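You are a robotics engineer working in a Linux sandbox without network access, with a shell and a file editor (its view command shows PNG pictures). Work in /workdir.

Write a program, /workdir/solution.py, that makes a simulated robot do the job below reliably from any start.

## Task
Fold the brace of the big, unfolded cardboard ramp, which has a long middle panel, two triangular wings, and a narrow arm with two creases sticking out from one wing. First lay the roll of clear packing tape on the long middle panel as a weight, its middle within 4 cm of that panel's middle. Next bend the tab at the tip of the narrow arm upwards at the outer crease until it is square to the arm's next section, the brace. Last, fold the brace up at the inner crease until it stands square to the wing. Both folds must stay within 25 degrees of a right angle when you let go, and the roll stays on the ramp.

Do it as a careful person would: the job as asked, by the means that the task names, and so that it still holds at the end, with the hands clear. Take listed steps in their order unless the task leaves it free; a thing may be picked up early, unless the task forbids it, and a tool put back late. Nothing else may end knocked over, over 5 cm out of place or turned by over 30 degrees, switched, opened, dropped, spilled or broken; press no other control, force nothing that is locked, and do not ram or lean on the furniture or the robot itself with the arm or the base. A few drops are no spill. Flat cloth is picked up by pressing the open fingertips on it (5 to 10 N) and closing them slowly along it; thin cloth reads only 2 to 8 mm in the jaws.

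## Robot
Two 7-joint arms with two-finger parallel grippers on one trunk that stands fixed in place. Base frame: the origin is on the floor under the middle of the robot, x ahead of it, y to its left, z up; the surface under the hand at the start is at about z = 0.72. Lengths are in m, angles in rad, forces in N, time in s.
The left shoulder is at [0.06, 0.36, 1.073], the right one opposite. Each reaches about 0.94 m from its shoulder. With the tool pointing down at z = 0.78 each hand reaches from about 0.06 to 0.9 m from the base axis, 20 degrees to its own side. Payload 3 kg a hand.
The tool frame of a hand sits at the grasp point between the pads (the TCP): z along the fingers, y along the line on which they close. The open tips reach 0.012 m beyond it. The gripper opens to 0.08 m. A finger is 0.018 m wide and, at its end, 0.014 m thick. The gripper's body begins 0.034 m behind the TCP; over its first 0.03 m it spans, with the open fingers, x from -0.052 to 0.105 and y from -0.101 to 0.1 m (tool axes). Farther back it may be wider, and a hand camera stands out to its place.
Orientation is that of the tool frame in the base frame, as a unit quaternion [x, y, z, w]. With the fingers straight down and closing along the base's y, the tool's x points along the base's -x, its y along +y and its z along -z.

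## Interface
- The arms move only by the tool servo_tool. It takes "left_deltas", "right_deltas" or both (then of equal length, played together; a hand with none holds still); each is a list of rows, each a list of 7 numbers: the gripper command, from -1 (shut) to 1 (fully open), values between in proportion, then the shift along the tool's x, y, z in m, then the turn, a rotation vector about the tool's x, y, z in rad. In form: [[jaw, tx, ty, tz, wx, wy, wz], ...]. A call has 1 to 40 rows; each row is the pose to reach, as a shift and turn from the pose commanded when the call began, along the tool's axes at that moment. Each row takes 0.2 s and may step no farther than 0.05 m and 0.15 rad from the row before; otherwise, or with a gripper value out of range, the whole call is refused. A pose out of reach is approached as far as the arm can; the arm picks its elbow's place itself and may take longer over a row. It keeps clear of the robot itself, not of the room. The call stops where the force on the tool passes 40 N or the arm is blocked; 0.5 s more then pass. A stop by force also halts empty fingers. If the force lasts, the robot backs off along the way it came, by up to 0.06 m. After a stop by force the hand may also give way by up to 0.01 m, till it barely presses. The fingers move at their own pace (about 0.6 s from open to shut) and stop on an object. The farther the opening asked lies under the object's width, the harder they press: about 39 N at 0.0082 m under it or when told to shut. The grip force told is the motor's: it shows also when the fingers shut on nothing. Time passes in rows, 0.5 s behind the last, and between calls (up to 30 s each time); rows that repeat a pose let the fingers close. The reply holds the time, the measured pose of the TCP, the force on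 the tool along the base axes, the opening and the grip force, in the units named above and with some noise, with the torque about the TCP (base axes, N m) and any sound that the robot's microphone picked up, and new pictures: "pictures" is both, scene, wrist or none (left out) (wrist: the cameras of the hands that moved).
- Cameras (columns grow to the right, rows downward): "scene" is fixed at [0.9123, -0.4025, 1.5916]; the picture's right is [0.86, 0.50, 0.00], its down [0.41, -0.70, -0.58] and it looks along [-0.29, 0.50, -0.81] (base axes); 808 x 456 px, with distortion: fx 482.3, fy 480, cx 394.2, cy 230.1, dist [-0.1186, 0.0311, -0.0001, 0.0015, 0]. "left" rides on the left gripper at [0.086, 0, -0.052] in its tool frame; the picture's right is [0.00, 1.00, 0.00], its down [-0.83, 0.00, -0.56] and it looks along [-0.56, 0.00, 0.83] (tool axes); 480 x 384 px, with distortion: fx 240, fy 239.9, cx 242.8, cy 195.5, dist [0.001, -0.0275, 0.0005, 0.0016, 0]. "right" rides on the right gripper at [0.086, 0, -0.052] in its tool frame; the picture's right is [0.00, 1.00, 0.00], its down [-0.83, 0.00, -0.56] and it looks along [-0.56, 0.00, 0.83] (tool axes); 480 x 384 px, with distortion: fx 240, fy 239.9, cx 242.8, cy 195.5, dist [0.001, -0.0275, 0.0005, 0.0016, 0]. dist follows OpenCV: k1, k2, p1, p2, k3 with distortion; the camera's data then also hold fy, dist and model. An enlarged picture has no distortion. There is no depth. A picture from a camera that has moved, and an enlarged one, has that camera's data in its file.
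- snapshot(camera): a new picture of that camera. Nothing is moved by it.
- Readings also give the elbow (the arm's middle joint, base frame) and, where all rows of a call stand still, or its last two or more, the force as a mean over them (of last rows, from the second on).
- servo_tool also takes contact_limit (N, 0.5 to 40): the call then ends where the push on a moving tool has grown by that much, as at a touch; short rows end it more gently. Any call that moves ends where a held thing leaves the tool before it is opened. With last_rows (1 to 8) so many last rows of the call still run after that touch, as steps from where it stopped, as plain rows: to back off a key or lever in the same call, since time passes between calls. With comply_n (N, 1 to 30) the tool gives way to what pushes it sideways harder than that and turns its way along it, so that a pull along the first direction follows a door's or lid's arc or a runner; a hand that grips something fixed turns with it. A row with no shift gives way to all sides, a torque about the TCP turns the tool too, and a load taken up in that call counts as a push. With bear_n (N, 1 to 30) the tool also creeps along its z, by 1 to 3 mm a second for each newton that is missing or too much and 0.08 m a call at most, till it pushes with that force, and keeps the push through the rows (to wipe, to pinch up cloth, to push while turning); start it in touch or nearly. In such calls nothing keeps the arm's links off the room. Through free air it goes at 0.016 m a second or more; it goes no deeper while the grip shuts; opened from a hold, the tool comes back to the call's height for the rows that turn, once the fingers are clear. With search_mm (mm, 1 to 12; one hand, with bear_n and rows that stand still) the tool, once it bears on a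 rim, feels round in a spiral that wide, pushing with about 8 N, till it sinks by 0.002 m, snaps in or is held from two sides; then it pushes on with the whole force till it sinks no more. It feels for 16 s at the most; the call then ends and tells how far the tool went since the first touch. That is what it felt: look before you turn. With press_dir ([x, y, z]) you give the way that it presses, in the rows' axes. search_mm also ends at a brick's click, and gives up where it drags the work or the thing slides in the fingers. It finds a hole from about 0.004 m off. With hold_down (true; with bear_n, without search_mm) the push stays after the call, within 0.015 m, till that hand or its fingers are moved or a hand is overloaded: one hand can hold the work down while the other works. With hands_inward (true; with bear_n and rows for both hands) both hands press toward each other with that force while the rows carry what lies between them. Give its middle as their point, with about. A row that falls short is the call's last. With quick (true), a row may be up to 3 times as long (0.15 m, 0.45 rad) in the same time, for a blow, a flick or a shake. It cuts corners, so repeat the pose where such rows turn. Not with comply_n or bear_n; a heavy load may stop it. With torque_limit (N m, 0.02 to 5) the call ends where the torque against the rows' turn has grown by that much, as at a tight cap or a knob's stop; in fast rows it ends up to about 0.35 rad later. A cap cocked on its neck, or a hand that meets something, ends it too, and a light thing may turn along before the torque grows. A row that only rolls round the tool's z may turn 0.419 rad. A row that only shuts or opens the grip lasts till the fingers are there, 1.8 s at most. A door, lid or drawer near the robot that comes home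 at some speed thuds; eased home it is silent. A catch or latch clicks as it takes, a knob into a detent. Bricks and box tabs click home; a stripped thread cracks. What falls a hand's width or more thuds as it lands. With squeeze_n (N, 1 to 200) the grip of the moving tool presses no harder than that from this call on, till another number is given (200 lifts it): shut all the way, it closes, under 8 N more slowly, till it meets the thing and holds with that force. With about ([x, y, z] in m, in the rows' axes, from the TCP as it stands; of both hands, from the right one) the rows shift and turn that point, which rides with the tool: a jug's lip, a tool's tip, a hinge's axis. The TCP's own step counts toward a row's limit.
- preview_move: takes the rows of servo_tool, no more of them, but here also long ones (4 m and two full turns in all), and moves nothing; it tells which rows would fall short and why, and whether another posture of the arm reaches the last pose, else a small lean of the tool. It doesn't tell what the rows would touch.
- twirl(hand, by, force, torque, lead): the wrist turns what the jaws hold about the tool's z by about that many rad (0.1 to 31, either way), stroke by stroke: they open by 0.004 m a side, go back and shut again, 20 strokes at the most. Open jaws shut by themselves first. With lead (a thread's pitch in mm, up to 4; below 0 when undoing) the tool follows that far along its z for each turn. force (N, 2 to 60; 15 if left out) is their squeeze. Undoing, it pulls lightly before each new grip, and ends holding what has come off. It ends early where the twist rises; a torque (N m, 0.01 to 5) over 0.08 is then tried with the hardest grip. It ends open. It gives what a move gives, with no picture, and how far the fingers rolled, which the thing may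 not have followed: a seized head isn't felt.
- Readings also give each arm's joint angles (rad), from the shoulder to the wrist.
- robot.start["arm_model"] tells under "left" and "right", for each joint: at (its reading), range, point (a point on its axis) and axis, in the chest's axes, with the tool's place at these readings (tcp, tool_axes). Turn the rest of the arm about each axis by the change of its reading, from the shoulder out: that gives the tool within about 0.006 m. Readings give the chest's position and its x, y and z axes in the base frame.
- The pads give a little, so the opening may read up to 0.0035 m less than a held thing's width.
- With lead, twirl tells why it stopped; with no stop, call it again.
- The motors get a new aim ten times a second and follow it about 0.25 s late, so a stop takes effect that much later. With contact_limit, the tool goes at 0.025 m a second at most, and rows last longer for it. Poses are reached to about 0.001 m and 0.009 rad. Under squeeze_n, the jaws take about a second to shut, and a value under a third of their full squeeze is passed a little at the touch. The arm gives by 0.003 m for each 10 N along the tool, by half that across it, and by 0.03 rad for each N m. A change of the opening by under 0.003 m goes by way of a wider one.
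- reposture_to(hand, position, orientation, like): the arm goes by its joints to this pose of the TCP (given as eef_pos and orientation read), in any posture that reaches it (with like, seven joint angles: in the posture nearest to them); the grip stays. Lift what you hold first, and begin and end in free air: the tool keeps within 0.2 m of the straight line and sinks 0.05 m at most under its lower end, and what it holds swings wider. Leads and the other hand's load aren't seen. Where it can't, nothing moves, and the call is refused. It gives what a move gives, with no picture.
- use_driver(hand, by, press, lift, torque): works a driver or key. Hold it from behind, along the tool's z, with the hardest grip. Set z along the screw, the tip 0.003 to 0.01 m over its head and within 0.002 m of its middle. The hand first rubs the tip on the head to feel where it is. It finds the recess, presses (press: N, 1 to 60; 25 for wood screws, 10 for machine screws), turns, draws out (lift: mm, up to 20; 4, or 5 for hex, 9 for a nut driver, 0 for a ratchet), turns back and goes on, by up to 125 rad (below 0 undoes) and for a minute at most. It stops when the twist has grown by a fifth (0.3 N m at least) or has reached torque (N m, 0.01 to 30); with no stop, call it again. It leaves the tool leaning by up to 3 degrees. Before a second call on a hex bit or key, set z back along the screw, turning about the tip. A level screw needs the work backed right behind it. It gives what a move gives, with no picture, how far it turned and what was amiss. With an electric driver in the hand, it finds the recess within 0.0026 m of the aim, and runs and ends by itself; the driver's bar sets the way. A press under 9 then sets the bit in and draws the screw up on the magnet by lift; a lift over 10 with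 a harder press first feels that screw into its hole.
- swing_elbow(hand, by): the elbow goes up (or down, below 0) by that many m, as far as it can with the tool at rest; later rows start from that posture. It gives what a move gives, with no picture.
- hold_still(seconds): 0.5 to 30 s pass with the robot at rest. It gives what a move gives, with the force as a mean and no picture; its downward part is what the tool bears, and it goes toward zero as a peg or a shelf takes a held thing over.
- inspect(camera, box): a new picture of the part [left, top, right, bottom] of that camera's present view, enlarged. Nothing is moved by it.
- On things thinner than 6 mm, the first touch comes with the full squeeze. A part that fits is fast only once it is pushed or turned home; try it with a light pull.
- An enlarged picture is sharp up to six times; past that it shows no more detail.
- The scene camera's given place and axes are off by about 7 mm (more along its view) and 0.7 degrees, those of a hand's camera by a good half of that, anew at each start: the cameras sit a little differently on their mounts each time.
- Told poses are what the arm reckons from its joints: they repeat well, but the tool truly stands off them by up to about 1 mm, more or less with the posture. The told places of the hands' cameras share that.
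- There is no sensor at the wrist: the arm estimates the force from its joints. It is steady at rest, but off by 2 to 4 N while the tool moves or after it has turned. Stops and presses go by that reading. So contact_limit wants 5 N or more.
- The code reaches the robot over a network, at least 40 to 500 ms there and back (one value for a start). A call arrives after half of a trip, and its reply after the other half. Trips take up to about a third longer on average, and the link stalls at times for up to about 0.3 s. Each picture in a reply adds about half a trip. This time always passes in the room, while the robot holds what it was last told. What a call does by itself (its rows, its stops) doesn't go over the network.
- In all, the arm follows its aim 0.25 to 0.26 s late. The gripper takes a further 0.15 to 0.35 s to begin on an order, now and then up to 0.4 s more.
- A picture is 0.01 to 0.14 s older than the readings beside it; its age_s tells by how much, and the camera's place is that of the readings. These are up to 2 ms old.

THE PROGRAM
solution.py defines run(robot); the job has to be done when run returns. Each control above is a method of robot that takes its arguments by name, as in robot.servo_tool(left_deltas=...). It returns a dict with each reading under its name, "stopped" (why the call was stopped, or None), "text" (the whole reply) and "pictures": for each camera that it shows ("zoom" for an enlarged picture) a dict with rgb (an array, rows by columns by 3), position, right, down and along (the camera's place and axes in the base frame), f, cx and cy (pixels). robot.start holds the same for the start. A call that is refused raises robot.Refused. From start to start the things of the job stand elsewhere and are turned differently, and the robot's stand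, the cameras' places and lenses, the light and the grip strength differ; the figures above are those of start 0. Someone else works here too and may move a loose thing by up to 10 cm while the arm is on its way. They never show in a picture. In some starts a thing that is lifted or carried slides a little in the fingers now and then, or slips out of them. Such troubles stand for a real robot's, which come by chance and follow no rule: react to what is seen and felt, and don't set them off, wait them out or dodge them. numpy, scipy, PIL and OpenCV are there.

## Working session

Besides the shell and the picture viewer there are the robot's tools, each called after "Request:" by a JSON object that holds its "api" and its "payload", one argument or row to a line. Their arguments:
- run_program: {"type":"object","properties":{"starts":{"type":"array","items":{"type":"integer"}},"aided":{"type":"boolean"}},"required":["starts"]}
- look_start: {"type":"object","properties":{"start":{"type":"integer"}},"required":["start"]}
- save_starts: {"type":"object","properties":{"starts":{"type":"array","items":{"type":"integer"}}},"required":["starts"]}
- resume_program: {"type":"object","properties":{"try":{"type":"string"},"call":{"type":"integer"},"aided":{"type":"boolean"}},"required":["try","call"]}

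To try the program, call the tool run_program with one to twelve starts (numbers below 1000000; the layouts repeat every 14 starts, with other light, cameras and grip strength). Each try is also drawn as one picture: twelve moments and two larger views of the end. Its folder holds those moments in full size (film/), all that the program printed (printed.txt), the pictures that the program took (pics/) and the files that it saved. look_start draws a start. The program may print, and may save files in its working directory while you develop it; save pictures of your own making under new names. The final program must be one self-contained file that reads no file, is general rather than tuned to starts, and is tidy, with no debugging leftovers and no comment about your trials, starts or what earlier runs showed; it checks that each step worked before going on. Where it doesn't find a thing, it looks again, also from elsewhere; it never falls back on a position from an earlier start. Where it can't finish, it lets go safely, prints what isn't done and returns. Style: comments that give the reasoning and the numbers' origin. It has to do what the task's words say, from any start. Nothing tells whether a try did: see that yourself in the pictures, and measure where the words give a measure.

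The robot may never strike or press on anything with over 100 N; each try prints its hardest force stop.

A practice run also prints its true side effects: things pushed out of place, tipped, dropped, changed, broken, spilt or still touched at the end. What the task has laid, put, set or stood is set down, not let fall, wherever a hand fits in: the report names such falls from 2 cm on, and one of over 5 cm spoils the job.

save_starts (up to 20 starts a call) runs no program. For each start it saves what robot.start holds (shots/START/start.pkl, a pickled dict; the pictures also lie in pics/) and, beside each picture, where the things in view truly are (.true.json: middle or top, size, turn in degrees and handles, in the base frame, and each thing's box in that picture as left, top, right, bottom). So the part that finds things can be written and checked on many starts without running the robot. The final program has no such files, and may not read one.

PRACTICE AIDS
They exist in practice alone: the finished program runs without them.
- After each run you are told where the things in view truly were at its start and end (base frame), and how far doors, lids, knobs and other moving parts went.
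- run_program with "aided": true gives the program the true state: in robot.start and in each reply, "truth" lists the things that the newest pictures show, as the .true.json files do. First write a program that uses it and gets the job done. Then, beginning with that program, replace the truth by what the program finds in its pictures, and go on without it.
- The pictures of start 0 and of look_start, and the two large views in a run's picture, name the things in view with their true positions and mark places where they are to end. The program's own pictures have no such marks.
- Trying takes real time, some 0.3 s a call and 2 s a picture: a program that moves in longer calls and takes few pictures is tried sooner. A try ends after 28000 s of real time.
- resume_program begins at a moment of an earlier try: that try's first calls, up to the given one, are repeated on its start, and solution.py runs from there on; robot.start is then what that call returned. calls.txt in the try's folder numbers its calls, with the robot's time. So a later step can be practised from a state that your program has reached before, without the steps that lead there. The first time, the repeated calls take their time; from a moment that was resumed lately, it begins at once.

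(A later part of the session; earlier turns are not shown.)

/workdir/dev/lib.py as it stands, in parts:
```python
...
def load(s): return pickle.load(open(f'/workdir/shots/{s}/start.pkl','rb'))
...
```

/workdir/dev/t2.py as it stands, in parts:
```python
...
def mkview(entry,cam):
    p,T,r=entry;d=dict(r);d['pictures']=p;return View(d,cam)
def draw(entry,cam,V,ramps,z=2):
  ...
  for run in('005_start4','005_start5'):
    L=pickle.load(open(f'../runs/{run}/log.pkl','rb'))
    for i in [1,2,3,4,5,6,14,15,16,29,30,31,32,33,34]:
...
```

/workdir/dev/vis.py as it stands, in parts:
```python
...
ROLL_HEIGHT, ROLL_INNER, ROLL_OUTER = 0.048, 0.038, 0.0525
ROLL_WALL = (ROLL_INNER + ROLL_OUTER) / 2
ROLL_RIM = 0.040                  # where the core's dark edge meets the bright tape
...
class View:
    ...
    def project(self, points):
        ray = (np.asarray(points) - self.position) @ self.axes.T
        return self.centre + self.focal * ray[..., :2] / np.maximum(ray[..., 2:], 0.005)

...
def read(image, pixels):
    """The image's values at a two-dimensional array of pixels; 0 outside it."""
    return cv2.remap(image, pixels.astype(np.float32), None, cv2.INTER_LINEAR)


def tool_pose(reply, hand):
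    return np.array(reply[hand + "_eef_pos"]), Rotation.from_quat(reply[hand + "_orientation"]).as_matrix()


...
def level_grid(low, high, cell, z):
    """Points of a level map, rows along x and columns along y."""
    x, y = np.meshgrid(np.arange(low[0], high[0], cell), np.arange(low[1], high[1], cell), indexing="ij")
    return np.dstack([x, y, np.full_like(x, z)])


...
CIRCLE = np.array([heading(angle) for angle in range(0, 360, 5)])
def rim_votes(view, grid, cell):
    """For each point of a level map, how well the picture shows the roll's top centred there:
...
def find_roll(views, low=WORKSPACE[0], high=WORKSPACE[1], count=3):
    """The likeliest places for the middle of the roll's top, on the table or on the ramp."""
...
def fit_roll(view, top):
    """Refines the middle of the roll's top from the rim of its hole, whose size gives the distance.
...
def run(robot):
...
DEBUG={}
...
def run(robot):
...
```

```bash
cd /workdir/dev; cat > t8.py <<'E'
# false rolls: every candidate in every logged free-air picture that passes the rim fit but is not the roll
from vis import *
from t2 import *
import glob
from multiprocessing import Pool
def job(run):
    L=pickle.load(open(run+'/log.pkl','rb'));out=[];n=0
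    for i,e in enumerate(L):
        for cam in e[0]:
            if cam=='scene' or e[2][cam+'_width']<.04 or 'packing tape roll' not in e[1]: continue
            V=mkview(e,cam);t=np.array(e[1]['packing tape roll']['centre'])
            for p in find_roll([V],count=4):
                if np.linalg.norm((p-t)[:2])<.03: continue
                n+=1;f=fit_roll(V,p)
                if f is not None and np.linalg.norm((f-t)[:2])>.03:
                    near=min(e[1].values(),key=lambda o:np.linalg.norm((np.array(o['centre'])-f)[:2]) if 'centre' in o else 9)
                    out.append((run[8:],i,cam,f.round(3),DEBUG['roll'][:2],near['name']))
    return n,out
R=Pool(4).map(job,sorted(glob.glob('../runs/01[01]_*')+glob.glob('../runs/009_*')))
print(sum(r[0] for r in R))
for r in R:
    for o in r[1]: print(*o)
E
time python3 t8.py
```

```text
1086
009_start0 0 right [ 0.786 -0.466  0.769] (54, 72) golf ball
009_start0 0 right [ 1.206 -0.386  0.782] (54, 72) golf ball
009_start0 0 left [1.203 0.109 0.787] (53, 72) packing tape roll
009_start0 0 left [1.203 0.298 0.785] (54, 72) cardboard ramp
009_start0 1 left [ 0.953 -0.266  0.79 ] (55, 72) golf ball
009_start0 2 left [ 0.424 -0.034  0.766] (45, 64) ramp brace
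009_start0 4 right [ 0.68  -0.336  0.764] (52, 72) cardboard strip
009_start0 11 right [ 0.678 -0.332  0.766] (56, 72) cardboard strip
009_start0 17 left [ 0.929 -0.249  0.781] (52, 72) tapered cardboard offcut
009_start0 17 left [ 0.947 -0.26   0.795] (53, 72) tapered cardboard offcut
009_start0 17 left [ 1.235 -0.152  0.761] (63, 72) tapered cardboard offcut
009_start0 21 right [0.786 0.279 0.772] (62, 72) loose tape end
009_start0 21 right [0.884 0.637 0.771] (54, 72) three-cornered cardboard offcut
009_start0 21 right [0.846 0.531 0.787] (51, 72) three-cornered cardboard offcut
009_start0 25 right [1.032 0.732 0.787] (52, 59) three-cornered cardboard offcut
009_start0 25 right [0.956 0.573 0.816] (53, 72) three-cornered cardboard offcut
009_start0 26 left [ 0.704 -0.282  0.797] (54, 72) cardboard strip
009_start0 27 left [ 0.929 -0.249  0.781] (52, 72) tapered cardboard offcut
009_start0 27 left [ 0.962 -0.274  0.786] (55, 72) tapered cardboard offcut
009_start0 30 left [0.924 0.25  0.925] (50, 60) loose tape end
009_start1 0 right [ 0.923 -0.578  0.753] (54, 72) golf ball
009_start1 0 left [1.15  0.301 0.77 ] (51, 72) cardboard ramp
009_start1 1 left [ 0.866 -0.211  0.79 ] (58, 72) tub lid
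009_start1 3 right [0.887 0.688 0.773] (57, 72) plain ramp side
009_start1 4 right [0.335 0.106 0.803] (39, 55) ramp brace
009_start1 13 left [1.051 0.327 0.821] (55, 72) three-cornered cardboard offcut
009_start1 14 right [0.756 0.627 0.77 ] (54, 72) three-cornered cardboard offcut
009_start1 14 right [0.67  0.305 0.767] (59, 72) loose tape end
009_start1 14 right [0.706 0.453 0.768] (56, 72) loose tape end
009_start1 15 right [0.886 0.687 0.773] (56, 72) three-cornered cardboard offcut
009_start1 18 right [0.96  0.715 0.764] (53, 72) three-cornered cardboard offcut
009_start1 18 right [0.834 0.71  0.768] (45, 64) tape strip
009_start1 19 left [ 0.605 -0.225  0.795] (57, 72) cardboard strip
009_start1 19 left [ 0.778 -0.319  0.768] (32, 45) golf ball
009_start12 0 right [ 0.788 -0.356  0.7  ] (55, 72) tub lid
009_start12 1 left [ 0.953 -0.262  0.764] (54, 72) packing tape roll
009_start12 2 left [ 0.416 -0.034  0.75 ] (51, 72) ramp brace
009_start12 4 right [ 0.297 -0.299  0.796] (51, 72) tape machine cover
009_start12 11 right [0.403 0.063 0.766] (42, 58) ramp brace
009_start12 11 right [ 0.333 -0.257  0.818] (57, 72) tape machine cover
009_start12 15 left [ 0.942 -0.251  0.765] (52, 72) tapered cardboard offcut
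009_start12 18 left [ 1.193 -0.066  0.783] (61, 72) tapered cardboard offcut
009_start12 22 left [ 0.944 -0.253  0.765] (52, 72) tapered cardboard offcut
009_start12 23 left [0.316 0.299 0.797] (51, 72) steel ruler
009_start12 27 left [ 1.223 -0.096  0.761] (56, 72) tapered cardboard offcut
009_start12 27 left [1.216 0.034 0.767] (51, 72) tapered cardboard offcut
009_start12 30 left [0.92  0.256 0.923] (40, 54) cardboard ramp
009_start12 34 left [ 1.22  -0.096  0.762] (63, 72) tapered cardboard offcut
009_start12 34 left [1.218 0.032 0.767] (56, 72) tapered cardboard offcut
009_start12 38 right [0.924 0.648 0.769] (55, 72) tape strip
009_start12 38 right [0.794 0.336 0.778] (62, 72) packing tape roll
009_start12 38 right [0.94  0.692 0.763] (60, 72) tape strip
009_start12 42 right [0.565 0.644 0.786] (47, 62) steel ruler
009_start12 43 left [ 0.715 -0.24   0.792] (40, 49) cardboard strip
009_start12 43 left [ 0.593 -0.234  0.788] (46, 60) pencil
009_start12 44 left [ 1.231 -0.101  0.759] (55, 72) tapered cardboard offcut
009_start12 44 left [1.166 0.052 0.79 ] (52, 72) tapered cardboard offcut
009_start12 44 left [ 1.165 -0.07   0.787] (66, 72) tapered cardboard offcut
009_start4 0 right [ 1.204 -0.469  0.784] (56, 72) golf ball
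009_start4 4 right [ 0.651 -0.364  0.763] (50, 69) cardboard strip
009_start4 7 right [0.818 0.009 0.789] (20, 27) loose tape end
009_start4 7 right [0.853 0.048 0.772] (27, 34) loose tape end
009_start4 17 left [ 0.916 -0.28   0.784] (52, 72) tapered cardboard offcut
009_start4 21 right [0.776 0.223 0.764] (63, 72) loose tape end
009_start4 21 right [0.857 0.532 0.771] (53, 72) three-cornered cardboard offcut
009_start4 21 right [0.819 0.407 0.788] (60, 72) three-cornered cardboard offcut
009_start4 23 right [ 0.752 -0.332  0.791] (44, 46) cardboard strip
009_start4 26 left [ 0.702 -0.327  0.797] (55, 72) cardboard strip
009_start4 27 left [ 0.921 -0.285  0.782] (52, 72) tapered cardboard offcut
009_start7 0 right [ 1.142 -0.423  0.791] (51, 72) golf ball
009_start7 0 left [ 0.941 -0.337  0.736] (57, 72) packing tape roll
009_start7 1 left [ 0.938 -0.629  0.761] (59, 72) golf ball
009_start7 2 left [0.641 0.324 0.857] (52, 55) plain ramp side
009_start7 11 right [ 0.591 -0.361  0.77 ] (34, 46) pencil
009_start7 13 right [ 0.963 -0.354  0.724] (56, 72) tapered cardboard offcut
009_start7 16 right [ 0.587 -0.362  0.768] (32, 43) pencil
009_start7 19 right [ 0.718 -0.276  0.763] (39, 46) cardboard strip
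009_start7 19 right [ 0.872 -0.242  0.77 ] (30, 38) tapered cardboard offcut
009_start7 19 right [ 0.841 -0.203  0.787] (28, 34) tapered cardboard offcut
009_start7 23 right [ 0.591 -0.364  0.767] (37, 45) pencil
009_start7 29 left [ 0.872 -0.289  0.782] (51, 72) tapered cardboard offcut
009_start7 33 right [0.803 0.51  0.768] (52, 72) three-cornered cardboard offcut
009_start7 33 right [0.767 0.389 0.785] (55, 72) three-cornered cardboard offcut
009_start7 35 right [ 0.591 -0.364  0.767] (39, 44) pencil
009_start7 37 right [1.023 0.718 0.772] (44, 53) three-cornered cardboard offcut
009_start7 37 right [0.986 0.667 0.786] (41, 50) three-cornered cardboard offcut
009_start7 38 left [ 0.65  -0.331  0.793] (59, 72) cardboard strip
009_start7 39 left [ 0.865 -0.283  0.781] (58, 72) tapered cardboard offcut
010_start12 0 right [ 0.788 -0.356  0.7  ] (55, 72) tub lid
010_start12 2 left [ 0.414 -0.034  0.749] (52, 72) ramp brace
010_start12 14 right [0.661 0.631 0.767] (46, 65) steel ruler
010_start12 16 left [ 0.951 -0.26   0.764] (55, 72) tapered cardboard offcut
010_start12 19 left [ 1.179 -0.057  0.791] (53, 72) tapered cardboard offcut
010_start12 19 left [ 1.224 -0.075  0.769] (54, 72) tapered cardboard offcut
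010_start12 24 left [ 0.946 -0.255  0.763] (57, 72) tapered cardboard offcut
010_start12 27 left [ 1.19  -0.003  0.792] (52, 72) tapered cardboard offcut
010_start12 28 right [0.879 0.638 0.771] (61, 72) three-cornered cardboard offcut
010_start12 28 right [0.837 0.503 0.788] (62, 72) three-cornered cardboard offcut
010_start12 28 right [0.781 0.357 0.788] (58, 72) plain ramp side
010_start12 30 right [ 0.749 -0.301  0.782] (47, 59) cardboard strip
010_start12 32 right [1.021 0.728 0.789] (47, 53) three-cornered cardboard offcut
010_start12 33 left [ 0.707 -0.28   0.785] (53, 72) cardboard strip
010_start12 37 left [1.103 0.269 0.835] (53, 72) three-cornered cardboard offcut
010_start2 0 right [ 0.753 -0.356  0.682] (51, 72) tub lid
010_start2 4 right [ 0.717 -0.273  0.774] (51, 72) cardboard strip
010_start2 27 right [0.988 0.737 0.787] (57, 72) tape strip
010_start2 28 left [ 0.655 -0.278  0.797] (59, 72) cardboard strip
010_start2 29 left [ 0.905 -0.26   0.793] (56, 72) tapered cardboard offcut
010_start3 0 right [ 1.172 -0.395  0.768] (59, 72) packing tape roll
010_start3 1 left [ 0.953 -0.264  0.758] (53, 72) packing tape roll
010_start3 3 right [1.126 0.372 0.788] (54, 72) cardboard ramp
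010_start3 3 right [1.168 0.397 0.77 ] (52, 72) cardboard ramp
010_start3 7 right [0.779 0.067 0.788] (22, 29) loose tape end
010_start3 8 right [0.916 0.645 0.769] (31, 31) tape strip
010_start3 9 right [ 0.704 -0.254  0.801] (57, 72) cardboard strip
010_start3 12 right [ 0.724 -0.233  0.774] (31, 36) cardboard strip
010_start3 16 right [0.918 0.648 0.773] (34, 34) tape strip
010_start3 19 right [0.994 0.719 0.768] (30, 39) tape strip
010_start3 19 right [1.001 0.656 0.785] (51, 72) tape strip
010_start3 28 right [0.728 0.294 0.767] (64, 72) plain ramp side
010_start3 28 right [0.814 0.613 0.769] (58, 72) tape strip
010_start3 28 right [0.778 0.495 0.786] (57, 72) tape strip
010_start3 29 right [1.128 0.372 0.786] (52, 72) cardboard ramp
010_start3 32 right [0.986 0.728 0.787] (54, 72) tape strip
010_start3 33 left [ 0.653 -0.274  0.789] (58, 72) cardboard strip
010_start5 0 right [ 0.644 -0.407  0.751] (51, 72) tub lid
010_start5 0 left [1.2   0.404 0.767] (43, 61) cardboard ramp
010_start5 1 left [ 0.896 -0.644  0.762] (51, 72) golf ball
010_start5 3 right [0.897 0.612 0.771] (31, 31) end of the front tape strip
010_start5 4 right [ 0.649 -0.318  0.789] (51, 72) cardboard strip
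010_start5 11 left [ 0.884 -0.623  0.765] (54, 72) marker pen
010_start5 11 left [ 0.86  -0.584  0.779] (64, 72) marker pen
010_start5 19 left [ 0.893 -0.639  0.763] (55, 72) marker pen
010_start5 23 right [0.687 0.237 0.76 ] (54, 72) packing tape roll
010_start5 23 right [0.759 0.513 0.769] (54, 72) tape strip
010_start5 23 right [0.721 0.39  0.787] (57, 72) three-cornered cardboard offcut
010_start5 25 right [ 0.648 -0.312  0.794] (53, 72) cardboard strip
010_start5 27 right [1.002 0.736 0.771] (56, 72) three-cornered cardboard offcut
010_start5 27 right [0.964 0.619 0.775] (51, 72) three-cornered cardboard offcut
010_start5 28 left [ 0.605 -0.334  0.794] (60, 72) cardboard strip
010_start5 29 left [ 0.897 -0.645  0.763] (57, 72) marker pen
010_start5 29 left [ 0.759 -0.447  0.763] (53, 72) golf ball
010_start6 0 right [ 1.163 -0.407  0.788] (59, 72) packing tape roll
010_start6 0 right [ 0.714 -0.35   0.725] (53, 72) tub lid
010_start6 1 left [ 0.883 -0.246  0.779] (53, 72) packing tape roll
010_start6 1 left [ 0.91  -0.266  0.788] (51, 72) packing tape roll
010_start6 3 right [0.939 0.665 0.771] (31, 31) plain ramp side
010_start6 8 right [0.939 0.667 0.77 ] (32, 34) plain ramp side
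010_start6 12 right [ 0.878 -0.262  0.765] (21, 27) tapered cardboard offcut
010_start6 13 right [0.94  0.668 0.772] (35, 37) plain ramp side
010_start6 13 right [0.908 0.626 0.79 ] (34, 35) plain ramp side
010_start6 14 right [0.37  0.068 0.798] (36, 49) ramp brace
010_start6 17 right [ 0.886 -0.231  0.767] (28, 34) tapered cardboard offcut
010_start6 21 right [0.942 0.669 0.771] (35, 36) three-cornered cardboard offcut
010_start6 21 right [0.911 0.628 0.789] (34, 35) three-cornered cardboard offcut
010_start6 22 right [ 0.695 -0.306  0.768] (53, 72) cardboard strip
010_start6 24 right [0.97  0.602 0.765] (54, 72) three-cornered cardboard offcut
010_start6 24 right [0.99  0.71  0.768] (35, 37) three-cornered cardboard offcut
010_start6 24 right [0.961 0.669 0.787] (33, 35) three-cornered cardboard offcut
010_start6 25 left [0.562 0.077 0.816] (36, 51) cutting board
010_start6 29 left [ 0.887 -0.25   0.781] (51, 72) tapered cardboard offcut
010_start6 30 left [ 0.41  -0.04   0.815] (38, 54) ramp brace
010_start6 33 right [0.728 0.267 0.772] (63, 72) packing tape roll
010_start6 33 right [0.825 0.614 0.769] (59, 72) three-cornered cardboard offcut
010_start6 33 right [0.788 0.495 0.786] (58, 72) three-cornered cardboard offcut
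010_start6 34 right [0.942 0.668 0.773] (36, 37) three-cornered cardboard offcut
010_start6 34 right [0.91  0.626 0.792] (34, 36) three-cornered cardboard offcut
010_start6 37 right [1.004 0.741 0.789] (58, 72) three-cornered cardboard offcut
010_start6 38 left [ 0.655 -0.28   0.794] (56, 72) cardboard strip
010_start6 39 left [ 0.887 -0.25   0.781] (53, 72) tapered cardboard offcut
010_start7 0 right [ 1.142 -0.423  0.791] (51, 72) golf ball
010_start7 0 left [ 0.941 -0.337  0.736] (57, 72) packing tape roll
010_start7 1 left [ 0.777 -0.397  0.785] (52, 72) tub lid
010_start7 2 left [0.644 0.319 0.859] (42, 46) plain ramp side
010_start7 16 right [ 0.881 -0.136  0.913] (61, 72) tapered cardboard offcut
010_start7 17 right [ 0.712 -0.312  0.771] (33, 36) cardboard strip
010_start7 22 right [ 0.61  -0.357  0.771] (41, 56) cardboard strip
010_start7 33 right [0.795 0.486 0.769] (56, 72) plain ramp side
010_start7 33 right [0.759 0.371 0.785] (61, 72) plain ramp side
010_start7 35 right [ 0.592 -0.364  0.766] (42, 46) pencil
010_start7 37 right [1.018 0.711 0.772] (42, 53) tape strip
010_start7 37 right [0.987 0.67  0.791] (39, 50) tape strip
010_start7 38 left [ 0.65  -0.333  0.793] (60, 72) cardboard strip
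011_start11 1 left [ 0.896 -0.258  0.794] (54, 72) packing tape roll
011_start11 3 right [0.926 0.644 0.773] (34, 37) tape strip
011_start11 9 right [ 0.707 -0.279  0.776] (51, 72) cardboard strip
011_start11 9 right [ 0.597 -0.311  0.768] (35, 42) pencil
011_start11 17 right [ 0.707 -0.275  0.78 ] (55, 72) cardboard strip
011_start11 19 right [1.    0.712 0.772] (39, 43) tape strip
011_start11 24 left [ 0.866 -0.236  0.786] (55, 72) tapered cardboard offcut
011_start11 27 left [0.918 0.255 0.905] (42, 56) packing tape roll
011_start11 28 right [0.801 0.569 0.769] (62, 72) tape strip
011_start11 28 right [0.758 0.47  0.785] (57, 72) tape strip
011_start11 28 right [0.908 0.69  0.779] (64, 72) tape strip
011_start11 32 right [0.998 0.729 0.785] (52, 72) tape strip
011_start11 33 left [ 0.649 -0.278  0.803] (55, 72) cardboard strip
011_start11 34 left [ 0.867 -0.237  0.785] (54, 72) tapered cardboard offcut
011_start4 0 right [ 1.204 -0.469  0.784] (56, 72) golf ball
011_start4 14 right [0.673 0.571 0.767] (40, 52) steel ruler
011_start4 19 left [ 0.919 -0.283  0.783] (53, 72) tapered cardboard offcut
011_start4 23 right [0.774 0.22  0.765] (63, 72) loose tape end
011_start4 23 right [0.86  0.529 0.768] (56, 72) loose tape end
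011_start4 23 right [0.823 0.412 0.786] (57, 72) loose tape end
011_start4 27 right [0.688 0.604 0.769] (43, 56) steel ruler
011_start4 28 left [ 0.703 -0.327  0.796] (59, 72) cardboard strip
011_start4 29 left [ 0.916 -0.28   0.783] (54, 72) tapered cardboard offcut
011_start8 0 right [ 0.765 -0.408  0.73 ] (55, 67) golf ball
011_start8 3 right [0.603 0.511 0.768] (38, 52) steel ruler
011_start8 4 right [ 0.743 -0.334  0.787] (45, 53) cardboard strip
011_start8 4 right [ 0.631 -0.358  0.768] (40, 48) pencil
011_start8 11 right [1.225 0.303 0.765] (57, 72) cardboard ramp
011_start8 11 right [0.603 0.51  0.768] (39, 51) steel ruler
011_start8 12 right [ 0.743 -0.337  0.786] (44, 53) cardboard strip
011_start8 12 right [ 0.632 -0.359  0.768] (39, 49) pencil
011_start8 22 left [ 1.203 -0.07   0.788] (54, 72) tapered cardboard offcut
011_start8 23 right [0.847 0.494 0.769] (57, 72) plain ramp side
011_start8 23 right [0.809 0.37  0.788] (57, 72) plain ramp side
011_start8 24 right [1.229 0.184 0.764] (54, 72) packing tape roll
011_start8 25 right [ 0.745 -0.332  0.792] (41, 49) cardboard strip
011_start8 25 right [ 0.628 -0.359  0.768] (35, 48) pencil
011_start8 27 right [0.68  0.566 0.789] (43, 59) steel ruler
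011_start8 27 right [1.069 0.713 0.772] (32, 32) plain ramp side
011_start8 28 left [ 0.704 -0.332  0.793] (55, 72) cardboard strip
011_start8 30 left [0.298 0.301 0.791] (54, 72) steel ruler
real	0m38.178s
user	1m11.078s
sys	0m2.129s
```

```bash
cd /workdir/dev; cat > t8.py <<'E'
# true and false rolls: features of every candidate that passes the rim fit
from vis import *
from t2 import *
import glob,vis
from multiprocessing import Pool
def feats(V,f):
    cell=.002;g=level_grid(f[:2]-.08,f[:2]+.08,cell,f[2]);v=rim_votes(V,g,cell)[37:44,37:44].max()
    rot=Rotation.from_rotvec([*DEBUG['roll'][2],0])
    def ring(r): 
        p=V.project(f+rot.apply(r*CIRCLE))[None];return read(V.light,p)[0],read(V.usable,p)[0]>.99
    a,ua=ring(ROLL_RIM-.0012);b,ub=ring(ROLL_RIM+.003);m=ua&ub
    return v,np.median((b-a)[m]) if m.any() else 0,np.percentile((b-a)[m],25) if m.any() else 0
def job(run):
    L=pickle.load(open(run+'/log.pkl','rb'));out=[]
    for i,e in enumerate(L):
        for cam in e[0]:
            if cam=='scene' or e[2][cam+'_width']<.04 or 'packing tape roll' not in e[1]: continue
            V=mkview(e,cam);t=np.array(e[1]['packing tape roll']['centre'])+[0,0,.024]
            p0,R0=tool_pose(e[2],cam)
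            for k,p in enumerate(find_roll([V],count=4)):
                f=fit_roll(V,p)
                ok=np.linalg.norm((p-t)[:2])<.03
                if f is None:
                    if ok: out.append((run[8:],i,1,0,np.linalg.norm(t-V.position),*DEBUG['roll'][:2],0,0,0,0,0,k,p0[2]))
                    continue
                out.append((run[8:],i,int(np.linalg.norm((f-t)[:2])<.03),1,np.linalg.norm(f-V.position),*DEBUG['roll'][:2],*feats(V,f),f[2],np.degrees(np.hypot(*DEBUG['roll'][2])),k,p0[2]))
    return out
R=sum(Pool(2).map(job,sorted(glob.glob('../runs/01*_*')+glob.glob('../runs/00[89]_*'))),[])
pickle.dump(R,open('t8.pkl','wb'))
E
python3 t8.py; cat > t8b.py <<'E'
import pickle,numpy as np
np.set_printoptions(precision=2,suppress=True,linewidth=200)
R=pickle.load(open('t8.pkl','rb'));A=np.array([r[2:] for r in R],float)
true,acc,dist,conf,inv,vote,med,q1,z,tilt,k,hz=A.T
P=[0,1,5,25,50,75,95,99,100]
for name,m in (('true far',(true>0)&(acc>0)&(dist<.42)&(hz>1)),('true hover',(true>0)&(acc>0)&(hz<1)),('false',(true==0)&(dist<.5))):
    print(name,m.sum())
    for n,x in (('frac',conf/inv),('conf',conf),('vote',vote),('med',med),('q1',q1),('z cm',z*100-72),('tilt',tilt)): print('  ',n,np.percentile(x[m],P))
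print('true rejected',[(R[i][:2],dist[i].round(2),conf[i],inv[i]) for i in np.where((true>0)&(acc==0)&(dist<.42))[0]])
print('true low',[(R[i][:2],dist[i].round(2).item(),vote[i].round(2).item(),med[i].round(2).item()) for i in np.where((true>0)&(acc>0)&(dist<.42)&(vote<.6))[0]][:20])
E
python3 t8b.py
```

```text
multiprocessing.pool.RemoteTraceback: 
"""
Traceback (most recent call last):
  File "/workdir/dev/t8.py", line 14, in job
    L=pickle.load(open(run+'/log.pkl','rb'));out=[]
                  ~~~~^^^^^^^^^^^^^^^^^^^^^
FileNotFoundError: [Errno 2] No such file or directory: '../runs/008_start0/log.pkl'
"""

The above exception was the direct cause of the following exception:

Traceback (most recent call last):
  File "/workdir/dev/t8.py", line 28, in <module>
    R=sum(Pool(2).map(job,sorted(glob.glob('../runs/01*_*')+glob.glob('../runs/00[89]_*'))),[])
          ~~~~~~~~~~~^^^^^^^^^^^^^^^^^^^^^^^^^^^^^^^^^^^^^^^^^^^^^^^^^^^^^^^^^^^^^^^^^^^^^^
FileNotFoundError: [Errno 2] No such file or directory: '../runs/008_start0/log.pkl'
Traceback (most recent call last):
  File "/workdir/dev/t8b.py", line 3, in <module>
    R=pickle.load(open('t8.pkl','rb'));A=np.array([r[2:] for r in R],float)
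                  ~~~~^^^^^^^^^^^^^^^
FileNotFoundError: [Errno 2] No such file or directory: 't8.pkl'
```

```bash
cd /workdir/dev; sed -i "s#sorted(glob.glob('../runs/01\*_\*')+glob.glob('../runs/00\[89\]_\*'))#[f[:-8] for f in sorted(glob.glob('../runs/0[01][0189]_*/log.pkl'))]#" t8.py; python3 t8.py; python3 t8b.py
```

```text
true far 244
   frac [0.75 0.82 0.85 0.93 0.96 1.   1.   1.   1.  ]
   conf [27.   31.72 58.   65.75 69.   72.   72.   72.   72.  ]
   vote [0.43 0.48 0.76 1.01 1.1  1.15 1.23 1.25 1.26]
   med [0.18 0.22 0.24 0.35 0.41 0.49 0.6  0.76 0.88]
   q1 [0.07 0.08 0.11 0.16 0.21 0.29 0.39 0.6  0.65]
   z cm [3.81 3.93 4.14 4.51 5.08 6.11 6.72 6.95 7.27]
   tilt [ 0.04  0.3   0.48  1.52  2.52  3.5   6.41 12.44 18.64]
true hover 92
   frac [0.72 0.77 0.85 0.98 1.   1.   1.   1.   1.  ]
   conf [21.   38.29 49.   54.   56.   59.   72.   72.   72.  ]
   vote [0.44 0.59 0.68 0.74 0.78 0.85 0.91 1.08 1.19]
   med [0.08 0.09 0.11 0.5  0.54 0.69 0.77 0.79 0.79]
   q1 [0.03 0.03 0.05 0.39 0.46 0.53 0.64 0.66 0.69]
   z cm [4.17 4.29 4.41 4.6  4.96 5.28 6.47 6.72 6.79]
   tilt [0.06 0.1  0.19 0.46 0.63 2.01 4.44 7.23 7.43]
false 78
   frac [0.7  0.7  0.71 0.74 0.76 0.82 0.85 0.93 0.96]
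   conf [18.   18.77 20.   36.25 44.5  54.   59.15 60.23 61.  ]
   vote [0.04 0.17 0.25 0.41 0.54 0.66 0.74 0.76 0.76]
   med [0.03 0.04 0.05 0.19 0.26 0.37 0.52 0.67 0.71]
   q1 [0.   0.01 0.01 0.05 0.08 0.14 0.38 0.46 0.5 ]
   z cm [-2.04 -2.04  0.9   4.77  6.58  7.47 10.93 20.38 20.52]
   tilt [ 0.34  0.43  0.57  1.87  4.95 12.51 30.46 39.07 43.41]
true rejected [(('010_start7', 8), np.float64(0.41), np.float64(50.0), np.float64(72.0)), (('010_start7', 13), np.float64(0.41), np.float64(50.0), np.float64(72.0))]
true low [(('008_start1', 2), 0.32, 0.47, 0.8), (('008_start1', 10), 0.32, 0.43, 0.88), (('008_start1', 13), 0.19, 0.44, 0.61), (('008_start1', 15), 0.32, 0.5, 0.75), (('009_start1', 2), 0.32, 0.47, 0.76), (('010_start5', 12), 0.32, 0.55, 0.66)]
```

```bash
cd /workdir/dev; cat >> t8b.py <<'E'
print()
for i in np.where((true==0)&(dist<.5)&(conf/inv>.78)&(z>.745)&(z<.81)&(tilt<22))[0]: print('F',R[i][:2],A[i,2:11])
for i in np.where((true>0)&(acc>0)&(dist<.42)&((conf/inv<.84)|(med<.12)))[0]: print('T',R[i][:2],A[i,2:11])
E
python3 t8b.py | sed -n '/^$/,$p'
```

```text
F ('008_start10', 0) [ 0.48 38.   44.    0.49  0.13  0.07  0.77  9.95  2.  ]
F ('008_start7', 67) [ 0.18 20.   24.    0.29  0.49  0.38  0.77  3.98  2.  ]
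F ('008_start7', 73) [ 0.18 19.   23.    0.29  0.51  0.39  0.77  4.46  2.  ]
F ('008_start7', 79) [ 0.18 19.   24.    0.29  0.49  0.44  0.77  3.74  2.  ]
F ('008_start7', 91) [ 0.18 20.   25.    0.3   0.51  0.34  0.77  2.43  2.  ]
F ('008_start7', 97) [ 0.18 21.   25.    0.3   0.46  0.34  0.77  0.58  1.  ]
F ('008_start9', 36) [ 0.36 60.   72.    0.76  0.29  0.12  0.8   0.34  0.  ]
F ('009_start1', 19) [ 0.36 57.   72.    0.76  0.25  0.13  0.79  0.76  0.  ]
F ('009_start12', 43) [ 0.35 40.   49.    0.6   0.29  0.17  0.79  2.57  0.  ]
F ('009_start4', 7) [ 0.22 27.   34.    0.31  0.12  0.08  0.77  4.51  3.  ]
F ('009_start4', 23) [ 0.49 44.   46.    0.49  0.36  0.15  0.79  4.4   3.  ]
F ('009_start7', 19) [ 0.27 39.   46.    0.42  0.18  0.1   0.76  5.98  1.  ]
F ('009_start7', 19) [ 0.27 30.   38.    0.46  0.22  0.05  0.77  1.25  2.  ]
F ('009_start7', 19) [ 0.22 28.   34.    0.41  0.33  0.07  0.79  0.92  3.  ]
F ('009_start7', 38) [ 0.36 59.   72.    0.73  0.2   0.1   0.79  0.98  0.  ]
F ('010_start2', 28) [ 0.36 59.   72.    0.74  0.26  0.12  0.8   0.57  0.  ]
F ('010_start3', 9) [ 0.47 57.   72.    0.44  0.22  0.07  0.8   5.03  3.  ]
F ('010_start3', 12) [ 0.23 31.   36.    0.25  0.41  0.11  0.77 13.22  3.  ]
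F ('010_start3', 33) [ 0.36 58.   72.    0.74  0.25  0.05  0.79  0.97  0.  ]
F ('010_start5', 28) [ 0.36 60.   72.    0.74  0.24  0.13  0.79  1.03  0.  ]
F ('010_start6', 17) [ 0.24 28.   34.    0.44  0.26  0.08  0.77  3.21  1.  ]
F ('010_start7', 17) [ 0.26 33.   36.    0.39  0.33  0.21  0.77 10.15  2.  ]
F ('010_start7', 38) [ 0.36 60.   72.    0.73  0.22  0.08  0.79  0.99  0.  ]
F ('011_start4', 28) [ 0.36 59.   72.    0.71  0.32  0.05  0.8   1.49  0.  ]
F ('011_start8', 4) [ 0.49 45.   53.    0.51  0.3   0.19  0.79  6.29  1.  ]
F ('011_start8', 12) [ 0.49 44.   53.    0.5   0.35  0.17  0.79  6.31  2.  ]
F ('011_start8', 25) [ 0.49 41.   49.    0.5   0.36  0.13  0.79  4.77  1.  ]
T ('008_start1', 13) [ 0.19 21.   29.    0.44  0.61  0.38  0.77  6.09  0.  ]
T ('009_start0', 11) [ 0.31 59.   72.    1.26  0.57  0.44  0.78 12.97  0.  ]
T ('009_start4', 28) [ 0.42 60.   72.    1.21  0.45  0.33  0.78  2.35  0.  ]
T ('010_start5', 27) [ 0.33 58.   72.    1.    0.46  0.08  0.79  3.1   0.  ]
T ('010_start5', 30) [ 0.42 60.   72.    1.09  0.41  0.23  0.78  4.42  0.  ]
T ('010_start7', 11) [ 0.36 60.   72.    0.98  0.33  0.19  0.77  4.13  0.  ]
T ('010_start7', 16) [ 0.36 60.   72.    1.    0.31  0.18  0.77  5.41  0.  ]
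T ('010_start7', 25) [ 0.14 48.   60.    0.78  0.56  0.34  0.78  7.22  0.  ]
T ('011_start11', 17) [ 0.31 54.   72.    1.15  0.43  0.32  0.77  5.29  0.  ]
T ('011_start11', 25) [ 0.4  60.   72.    1.07  0.52  0.24  0.79  2.55  0.  ]
T ('011_start11', 35) [ 0.4  60.   72.    1.1   0.54  0.27  0.79  2.47  0.  ]
T ('011_start4', 27) [ 0.36 59.   72.    0.96  0.47  0.09  0.78  3.3   0.  ]
T ('011_start8', 15) [ 0.15 46.   59.    0.71  0.66  0.39  0.78  3.94  0.  ]
```

```bash
cd /workdir/dev; cat > t9.py <<'E'
from vis import *
from t2 import *
ims=[]
for a in sys.argv[1:]:
    run,i=a.split(':');e=pickle.load(open(f'../runs/{run}/log.pkl','rb'))[int(i)];cam=list(e[0])[0];V=mkview(e,cam)
    im=draw(e,cam,V,[],z=1).copy()
    for k,p in enumerate(find_roll([V],count=2)):
        c=V.project(p);cv2.putText(im,str(k),tuple(int(x) for x in c),0,.5,(0,0,255),1)
    cv2.putText(im,a,(5,18),0,.6,(0,255,255),2);ims.append(im)
while len(ims)%3: ims.append(ims[0]*0)
cv2.imwrite('o.png',np.vstack([np.hstack(ims[i:i+3]) for i in range(0,len(ims),3)]))
E
python3 t9.py 008_start1:2 008_start1:10 010_start5:12 010_start5:28 010_start7:16 008_start1:13
```

```text
(no output)
```

View /workdir/dev/o.png

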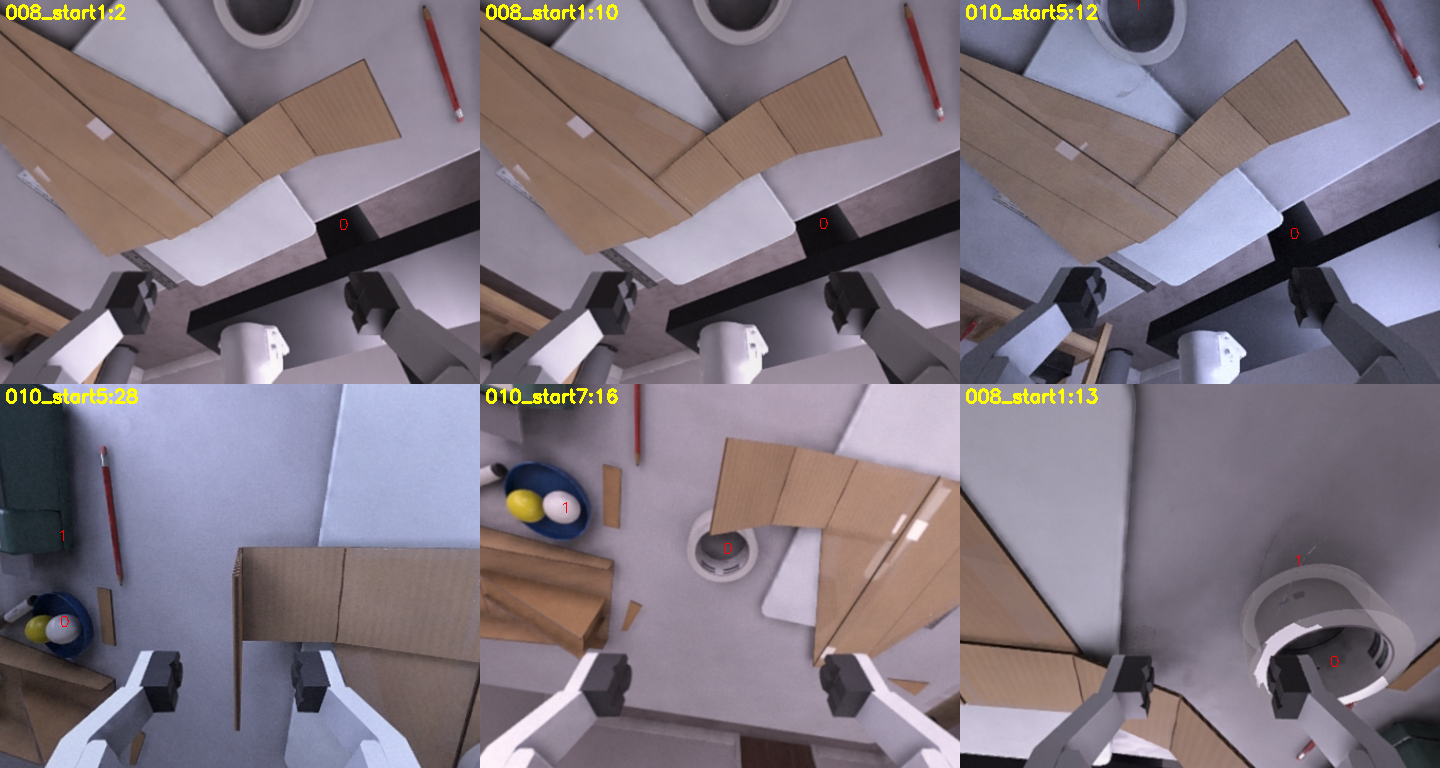

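```bash
cd /workdir/dev; cat > t8.py <<'E'
# true and false rolls: features of every candidate that passes the rim fit
from vis import *
from t2 import *
import glob,vis
from multiprocessing import Pool
def feats(V,f,pic):
    rot=Rotation.from_rotvec([*DEBUG['roll'][2],0])
    lens=np.array([[V.focal[0],0,V.centre[0]],[0,V.focal[1],V.centre[1]],[0,0,1]])
    rgb=cv2.GaussianBlur(cv2.undistort(pic['rgb'].astype(np.float32),lens,np.array(pic['dist'],float)),(0,0),.8)
    w=(rgb[...,0]-rgb[...,2])/(rgb[...,0]+rgb[...,2]+10);w=w-np.percentile(w[V.usable>0],20)
    def ring(r,im): 
        p=V.project(f+rot.apply(r*CIRCLE))[None];return read(im,p)[0],read(V.usable,p)[0]>.99
    top,u=ring(ROLL_WALL+.001,V.light);out,uo=ring(ROLL_OUTER+.004,V.light);wi,ui=ring(.036,w);wt,_=ring(ROLL_WALL+.001,w)
    if (u&uo).sum()<3 or ui.sum()<3: return [0]*6
    m=u&uo
    return np.median((top-out)[m]),np.median(np.abs(top-out)[m]),np.median(top[u])-np.median(V.light[V.usable>0]),np.median(wi[ui]),np.median(np.abs(top[u]-np.median(top[u]))),np.median(wt[u])
def job(run):
    L=pickle.load(open(run+'/log.pkl','rb'));out=[]
    for i,e in enumerate(L):
        for cam in e[0]:
            if cam=='scene' or e[2][cam+'_width']<.04 or 'packing tape roll' not in e[1]: continue
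            V=mkview(e,cam);t=np.array(e[1]['packing tape roll']['centre'])+[0,0,.024]
            p0,R0=tool_pose(e[2],cam)
            for k,p in enumerate(find_roll([V],count=6)):
                if np.linalg.norm(p-V.position)>.55: continue
                f=fit_roll(V,p)
                if f is None: continue
                out.append((run[8:],i,int(np.linalg.norm((f-t)[:2])<.02),np.linalg.norm(f-V.position),*DEBUG['roll'][:2],f[2],np.degrees(np.hypot(*DEBUG['roll'][2])),p0[2],*feats(V,f,e[0][cam])))
    return out
R=sum(Pool(2).map(job,[f[:-8] for f in sorted(glob.glob('../runs/0[01][0189]_*/log.pkl'))]),[])
pickle.dump(R,open('t8.pkl','wb'))
E
python3 t8.py; cat > t8b.py <<'E'
import pickle,numpy as np
np.set_printoptions(precision=2,suppress=True,linewidth=200)
R=pickle.load(open('t8.pkl','rb'));A=np.array([r[2:] for r in R],float)
true,dist,conf,inv,z,tilt,hz,step,astep,bright,blue,mad,wt=A.T
P=[0,1,5,25,50,75,95,99,100]
for name,m in (('true far',(true>0)&(dist<.45)&(hz>1)),('true hover',(true>0)&(hz<1)),('false',(true==0)&(z>.745)&(z<.81))):
    print(name,m.sum())
    for n,x in (('step',step),('astep',astep),('bright',bright),('blue',blue),('mad',mad),('wt',wt),('conf',conf)): print('  ',n,np.percentile(x[m],P))
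E
python3 t8b.py
```

```text
true far 294
   step [0.01 0.04 0.05 0.16 0.22 0.33 0.45 0.48 0.5 ]
   astep [0.02 0.04 0.05 0.16 0.22 0.33 0.45 0.48 0.5 ]
   bright [-0.04 -0.02  0.04  0.12  0.17  0.24  0.33  0.4   0.44]
   blue [-0.01 -0.01  0.    0.01  0.03  0.04  0.06  0.07  0.08]
   mad [0.01 0.01 0.02 0.02 0.03 0.05 0.1  0.12 0.14]
   wt [0.01 0.01 0.02 0.02 0.04 0.05 0.07 0.07 0.08]
   conf [27.   32.79 49.   64.   68.   72.   72.   72.   72.  ]
true hover 93
   step [-0.1  -0.04 -0.02  0.08  0.12  0.21  0.33  0.36  0.36]
   astep [0.04 0.04 0.06 0.08 0.12 0.22 0.33 0.36 0.36]
   bright [-0.04 -0.04  0.05  0.15  0.19  0.23  0.36  0.39  0.43]
   blue [0.   0.   0.   0.01 0.01 0.02 0.06 0.06 0.06]
   mad [0.01 0.01 0.02 0.03 0.04 0.06 0.08 0.11 0.2 ]
   wt [0.01 0.01 0.02 0.02 0.02 0.03 0.06 0.06 0.06]
   conf [21.   38.48 49.   54.   56.   59.   72.   72.   72.  ]
false 165
   step [-0.43 -0.4  -0.37 -0.22 -0.15 -0.08 -0.03  0.04  0.29]
   astep [0.04 0.04 0.05 0.13 0.18 0.24 0.37 0.4  0.43]
   bright [-1.16 -1.1  -0.96 -0.7  -0.58 -0.36 -0.06  0.14  0.23]
   blue [-0.39 -0.38 -0.37 -0.34 -0.15  0.01  0.17  0.26  0.3 ]
   mad [0.02 0.05 0.07 0.12 0.22 0.32 0.5  0.7  0.78]
   wt [-0.23 -0.23 -0.17 -0.08  0.    0.02  0.06  0.23  0.25]
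   conf [18.   19.   21.2  37.   43.   51.   59.   60.72 64.  ]
```

```bash
cd /workdir/dev; cat >> t8b.py <<'E'
print()
F=(true==0)&(z>.745)&(z<.81);T=(true>0)&(dist<.45)
for n,m in (('bright>-.25',bright>-.25),('col',abs(blue)<.15),('both',(bright>-.25)&(abs(blue)<.15)),('both+conf24',(bright>-.25)&(abs(blue)<.15)&(conf>=24)),('bright+conf',(bright>-.25)&(conf>=24)),('all',(bright>-.25)&(abs(blue)<.15)&(conf>=24)&(mad<.2))):
    print(n,(F&m).sum(),(T&~m).sum())
for i in np.where(F&(bright>-.25))[0]: print(R[i][:2],A[i,1:])
E
python3 t8b.py | sed -n '/^$/,$p'
```

```text
bright>-.25 33 0
col 73 0
both 23 0
both+conf24 20 1
bright+conf 24 1
all 9 1
('008_start10', 0) [ 0.48 38.   44.    0.77  9.95  1.01  0.29  0.3  -0.04  0.07  0.13  0.07]
('008_start10', 31) [ 0.49 29.   41.    0.79 10.56  1.03 -0.16  0.18 -0.1   0.04  0.31  0.06]
('008_start10', 48) [ 0.53 31.   44.    0.77  8.97  1.03 -0.13  0.14 -0.06  0.07  0.36  0.07]
('008_start10', 81) [ 0.53 33.   44.    0.77 10.95  1.03 -0.14  0.15 -0.05  0.07  0.36  0.06]
('008_start10', 88) [ 0.41 51.   72.    0.75  4.87  1.03 -0.04  0.22 -0.14  0.07  0.23  0.06]
('008_start12', 2) [ 0.47 52.   72.    0.75 21.12  1.03 -0.02  0.04 -0.17  0.03  0.65  0.02]
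('008_start12', 7) [ 0.26 37.   48.    0.77  4.31  0.81 -0.1   0.11  0.16  0.05  0.09  0.05]
('008_start12', 18) [ 0.26 32.   45.    0.77  0.95  0.81 -0.13  0.13  0.1   0.05  0.09  0.05]
('008_start12', 18) [ 0.2  30.   40.    0.79  2.2   0.81 -0.06  0.06  0.23  0.05  0.04  0.05]
('008_start12', 20) [ 0.48 42.   56.    0.76  3.12  1.03 -0.05  0.05 -0.12  0.07  0.28  0.05]
('008_start12', 42) [ 0.48 40.   56.    0.76  2.09  1.03 -0.06  0.06 -0.11  0.07  0.3   0.05]
('008_start7', 67) [ 0.18 20.   24.    0.77  3.98  0.82 -0.06  0.17 -0.15 -0.16  0.13 -0.01]
('008_start7', 73) [ 0.18 19.   23.    0.77  4.46  0.81 -0.05  0.21 -0.13 -0.16  0.13 -0.01]
('008_start7', 79) [ 0.18 19.   24.    0.77  3.74  0.81 -0.04  0.19 -0.15 -0.15  0.14 -0.01]
('008_start7', 85) [ 0.18 18.   25.    0.77  4.17  0.81 -0.05  0.18 -0.13 -0.14  0.13 -0.01]
('008_start7', 91) [ 0.18 20.   25.    0.77  2.43  0.82 -0.01  0.17 -0.1  -0.16  0.11 -0.01]
('008_start7', 97) [ 0.18 21.   25.    0.77  0.58  0.81  0.    0.13 -0.08 -0.15  0.1  -0.01]
('009_start0', 0) [ 0.43 54.   72.    0.77 10.96  1.02 -0.07  0.08 -0.23  0.06  0.1   0.06]
('009_start1', 4) [ 0.42 39.   55.    0.8   9.8   1.03 -0.06  0.06 -0.13 -0.    0.49  0.02]
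('009_start1', 14) [ 0.55 59.   72.    0.77  2.61  0.86 -0.03  0.05  0.12  0.01  0.07  0.02]
('009_start12', 2) [ 0.47 51.   72.    0.75 21.63  1.03 -0.03  0.04 -0.16  0.03  0.65  0.02]
('009_start12', 11) [ 0.47 42.   58.    0.77  4.33  1.03 -0.04  0.05 -0.15  0.06  0.34  0.05]
('009_start4', 7) [ 0.17 20.   27.    0.79  1.42  0.82 -0.09  0.09 -0.1   0.19  0.06  0.01]
('009_start4', 7) [ 0.22 27.   34.    0.77  4.51  0.82 -0.07  0.07 -0.1   0.16  0.06  0.02]
('009_start7', 19) [ 0.27 30.   38.    0.77  1.25  0.83 -0.09  0.11 -0.17  0.24  0.09  0.02]
('009_start7', 19) [ 0.22 28.   34.    0.79  0.92  0.83 -0.08  0.11 -0.12  0.25  0.07  0.01]
('010_start12', 2) [ 0.47 52.   72.    0.75 21.12  1.03 -0.02  0.04 -0.17  0.03  0.65  0.02]
('010_start3', 7) [ 0.2  22.   29.    0.79  3.77  0.82 -0.08  0.08  0.08  0.17  0.07  0.  ]
('010_start6', 12) [ 0.25 21.   27.    0.77 10.78  0.82 -0.15  0.15 -0.1   0.24  0.07  0.01]
('010_start6', 14) [ 0.44 36.   49.    0.8  19.05  1.03 -0.04  0.04 -0.08 -0.    0.18  0.03]
('010_start6', 17) [ 0.24 28.   34.    0.77  3.21  0.82 -0.11  0.11 -0.09  0.25  0.12  0.01]
('010_start6', 17) [ 0.23 24.   25.    0.77  5.17  0.82  0.1   0.18 -0.23  0.03  0.1   0.02]
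('010_start6', 33) [ 0.53 64.   72.    0.78  1.04  0.86 -0.07  0.07  0.02  0.01  0.02  0.02]
```

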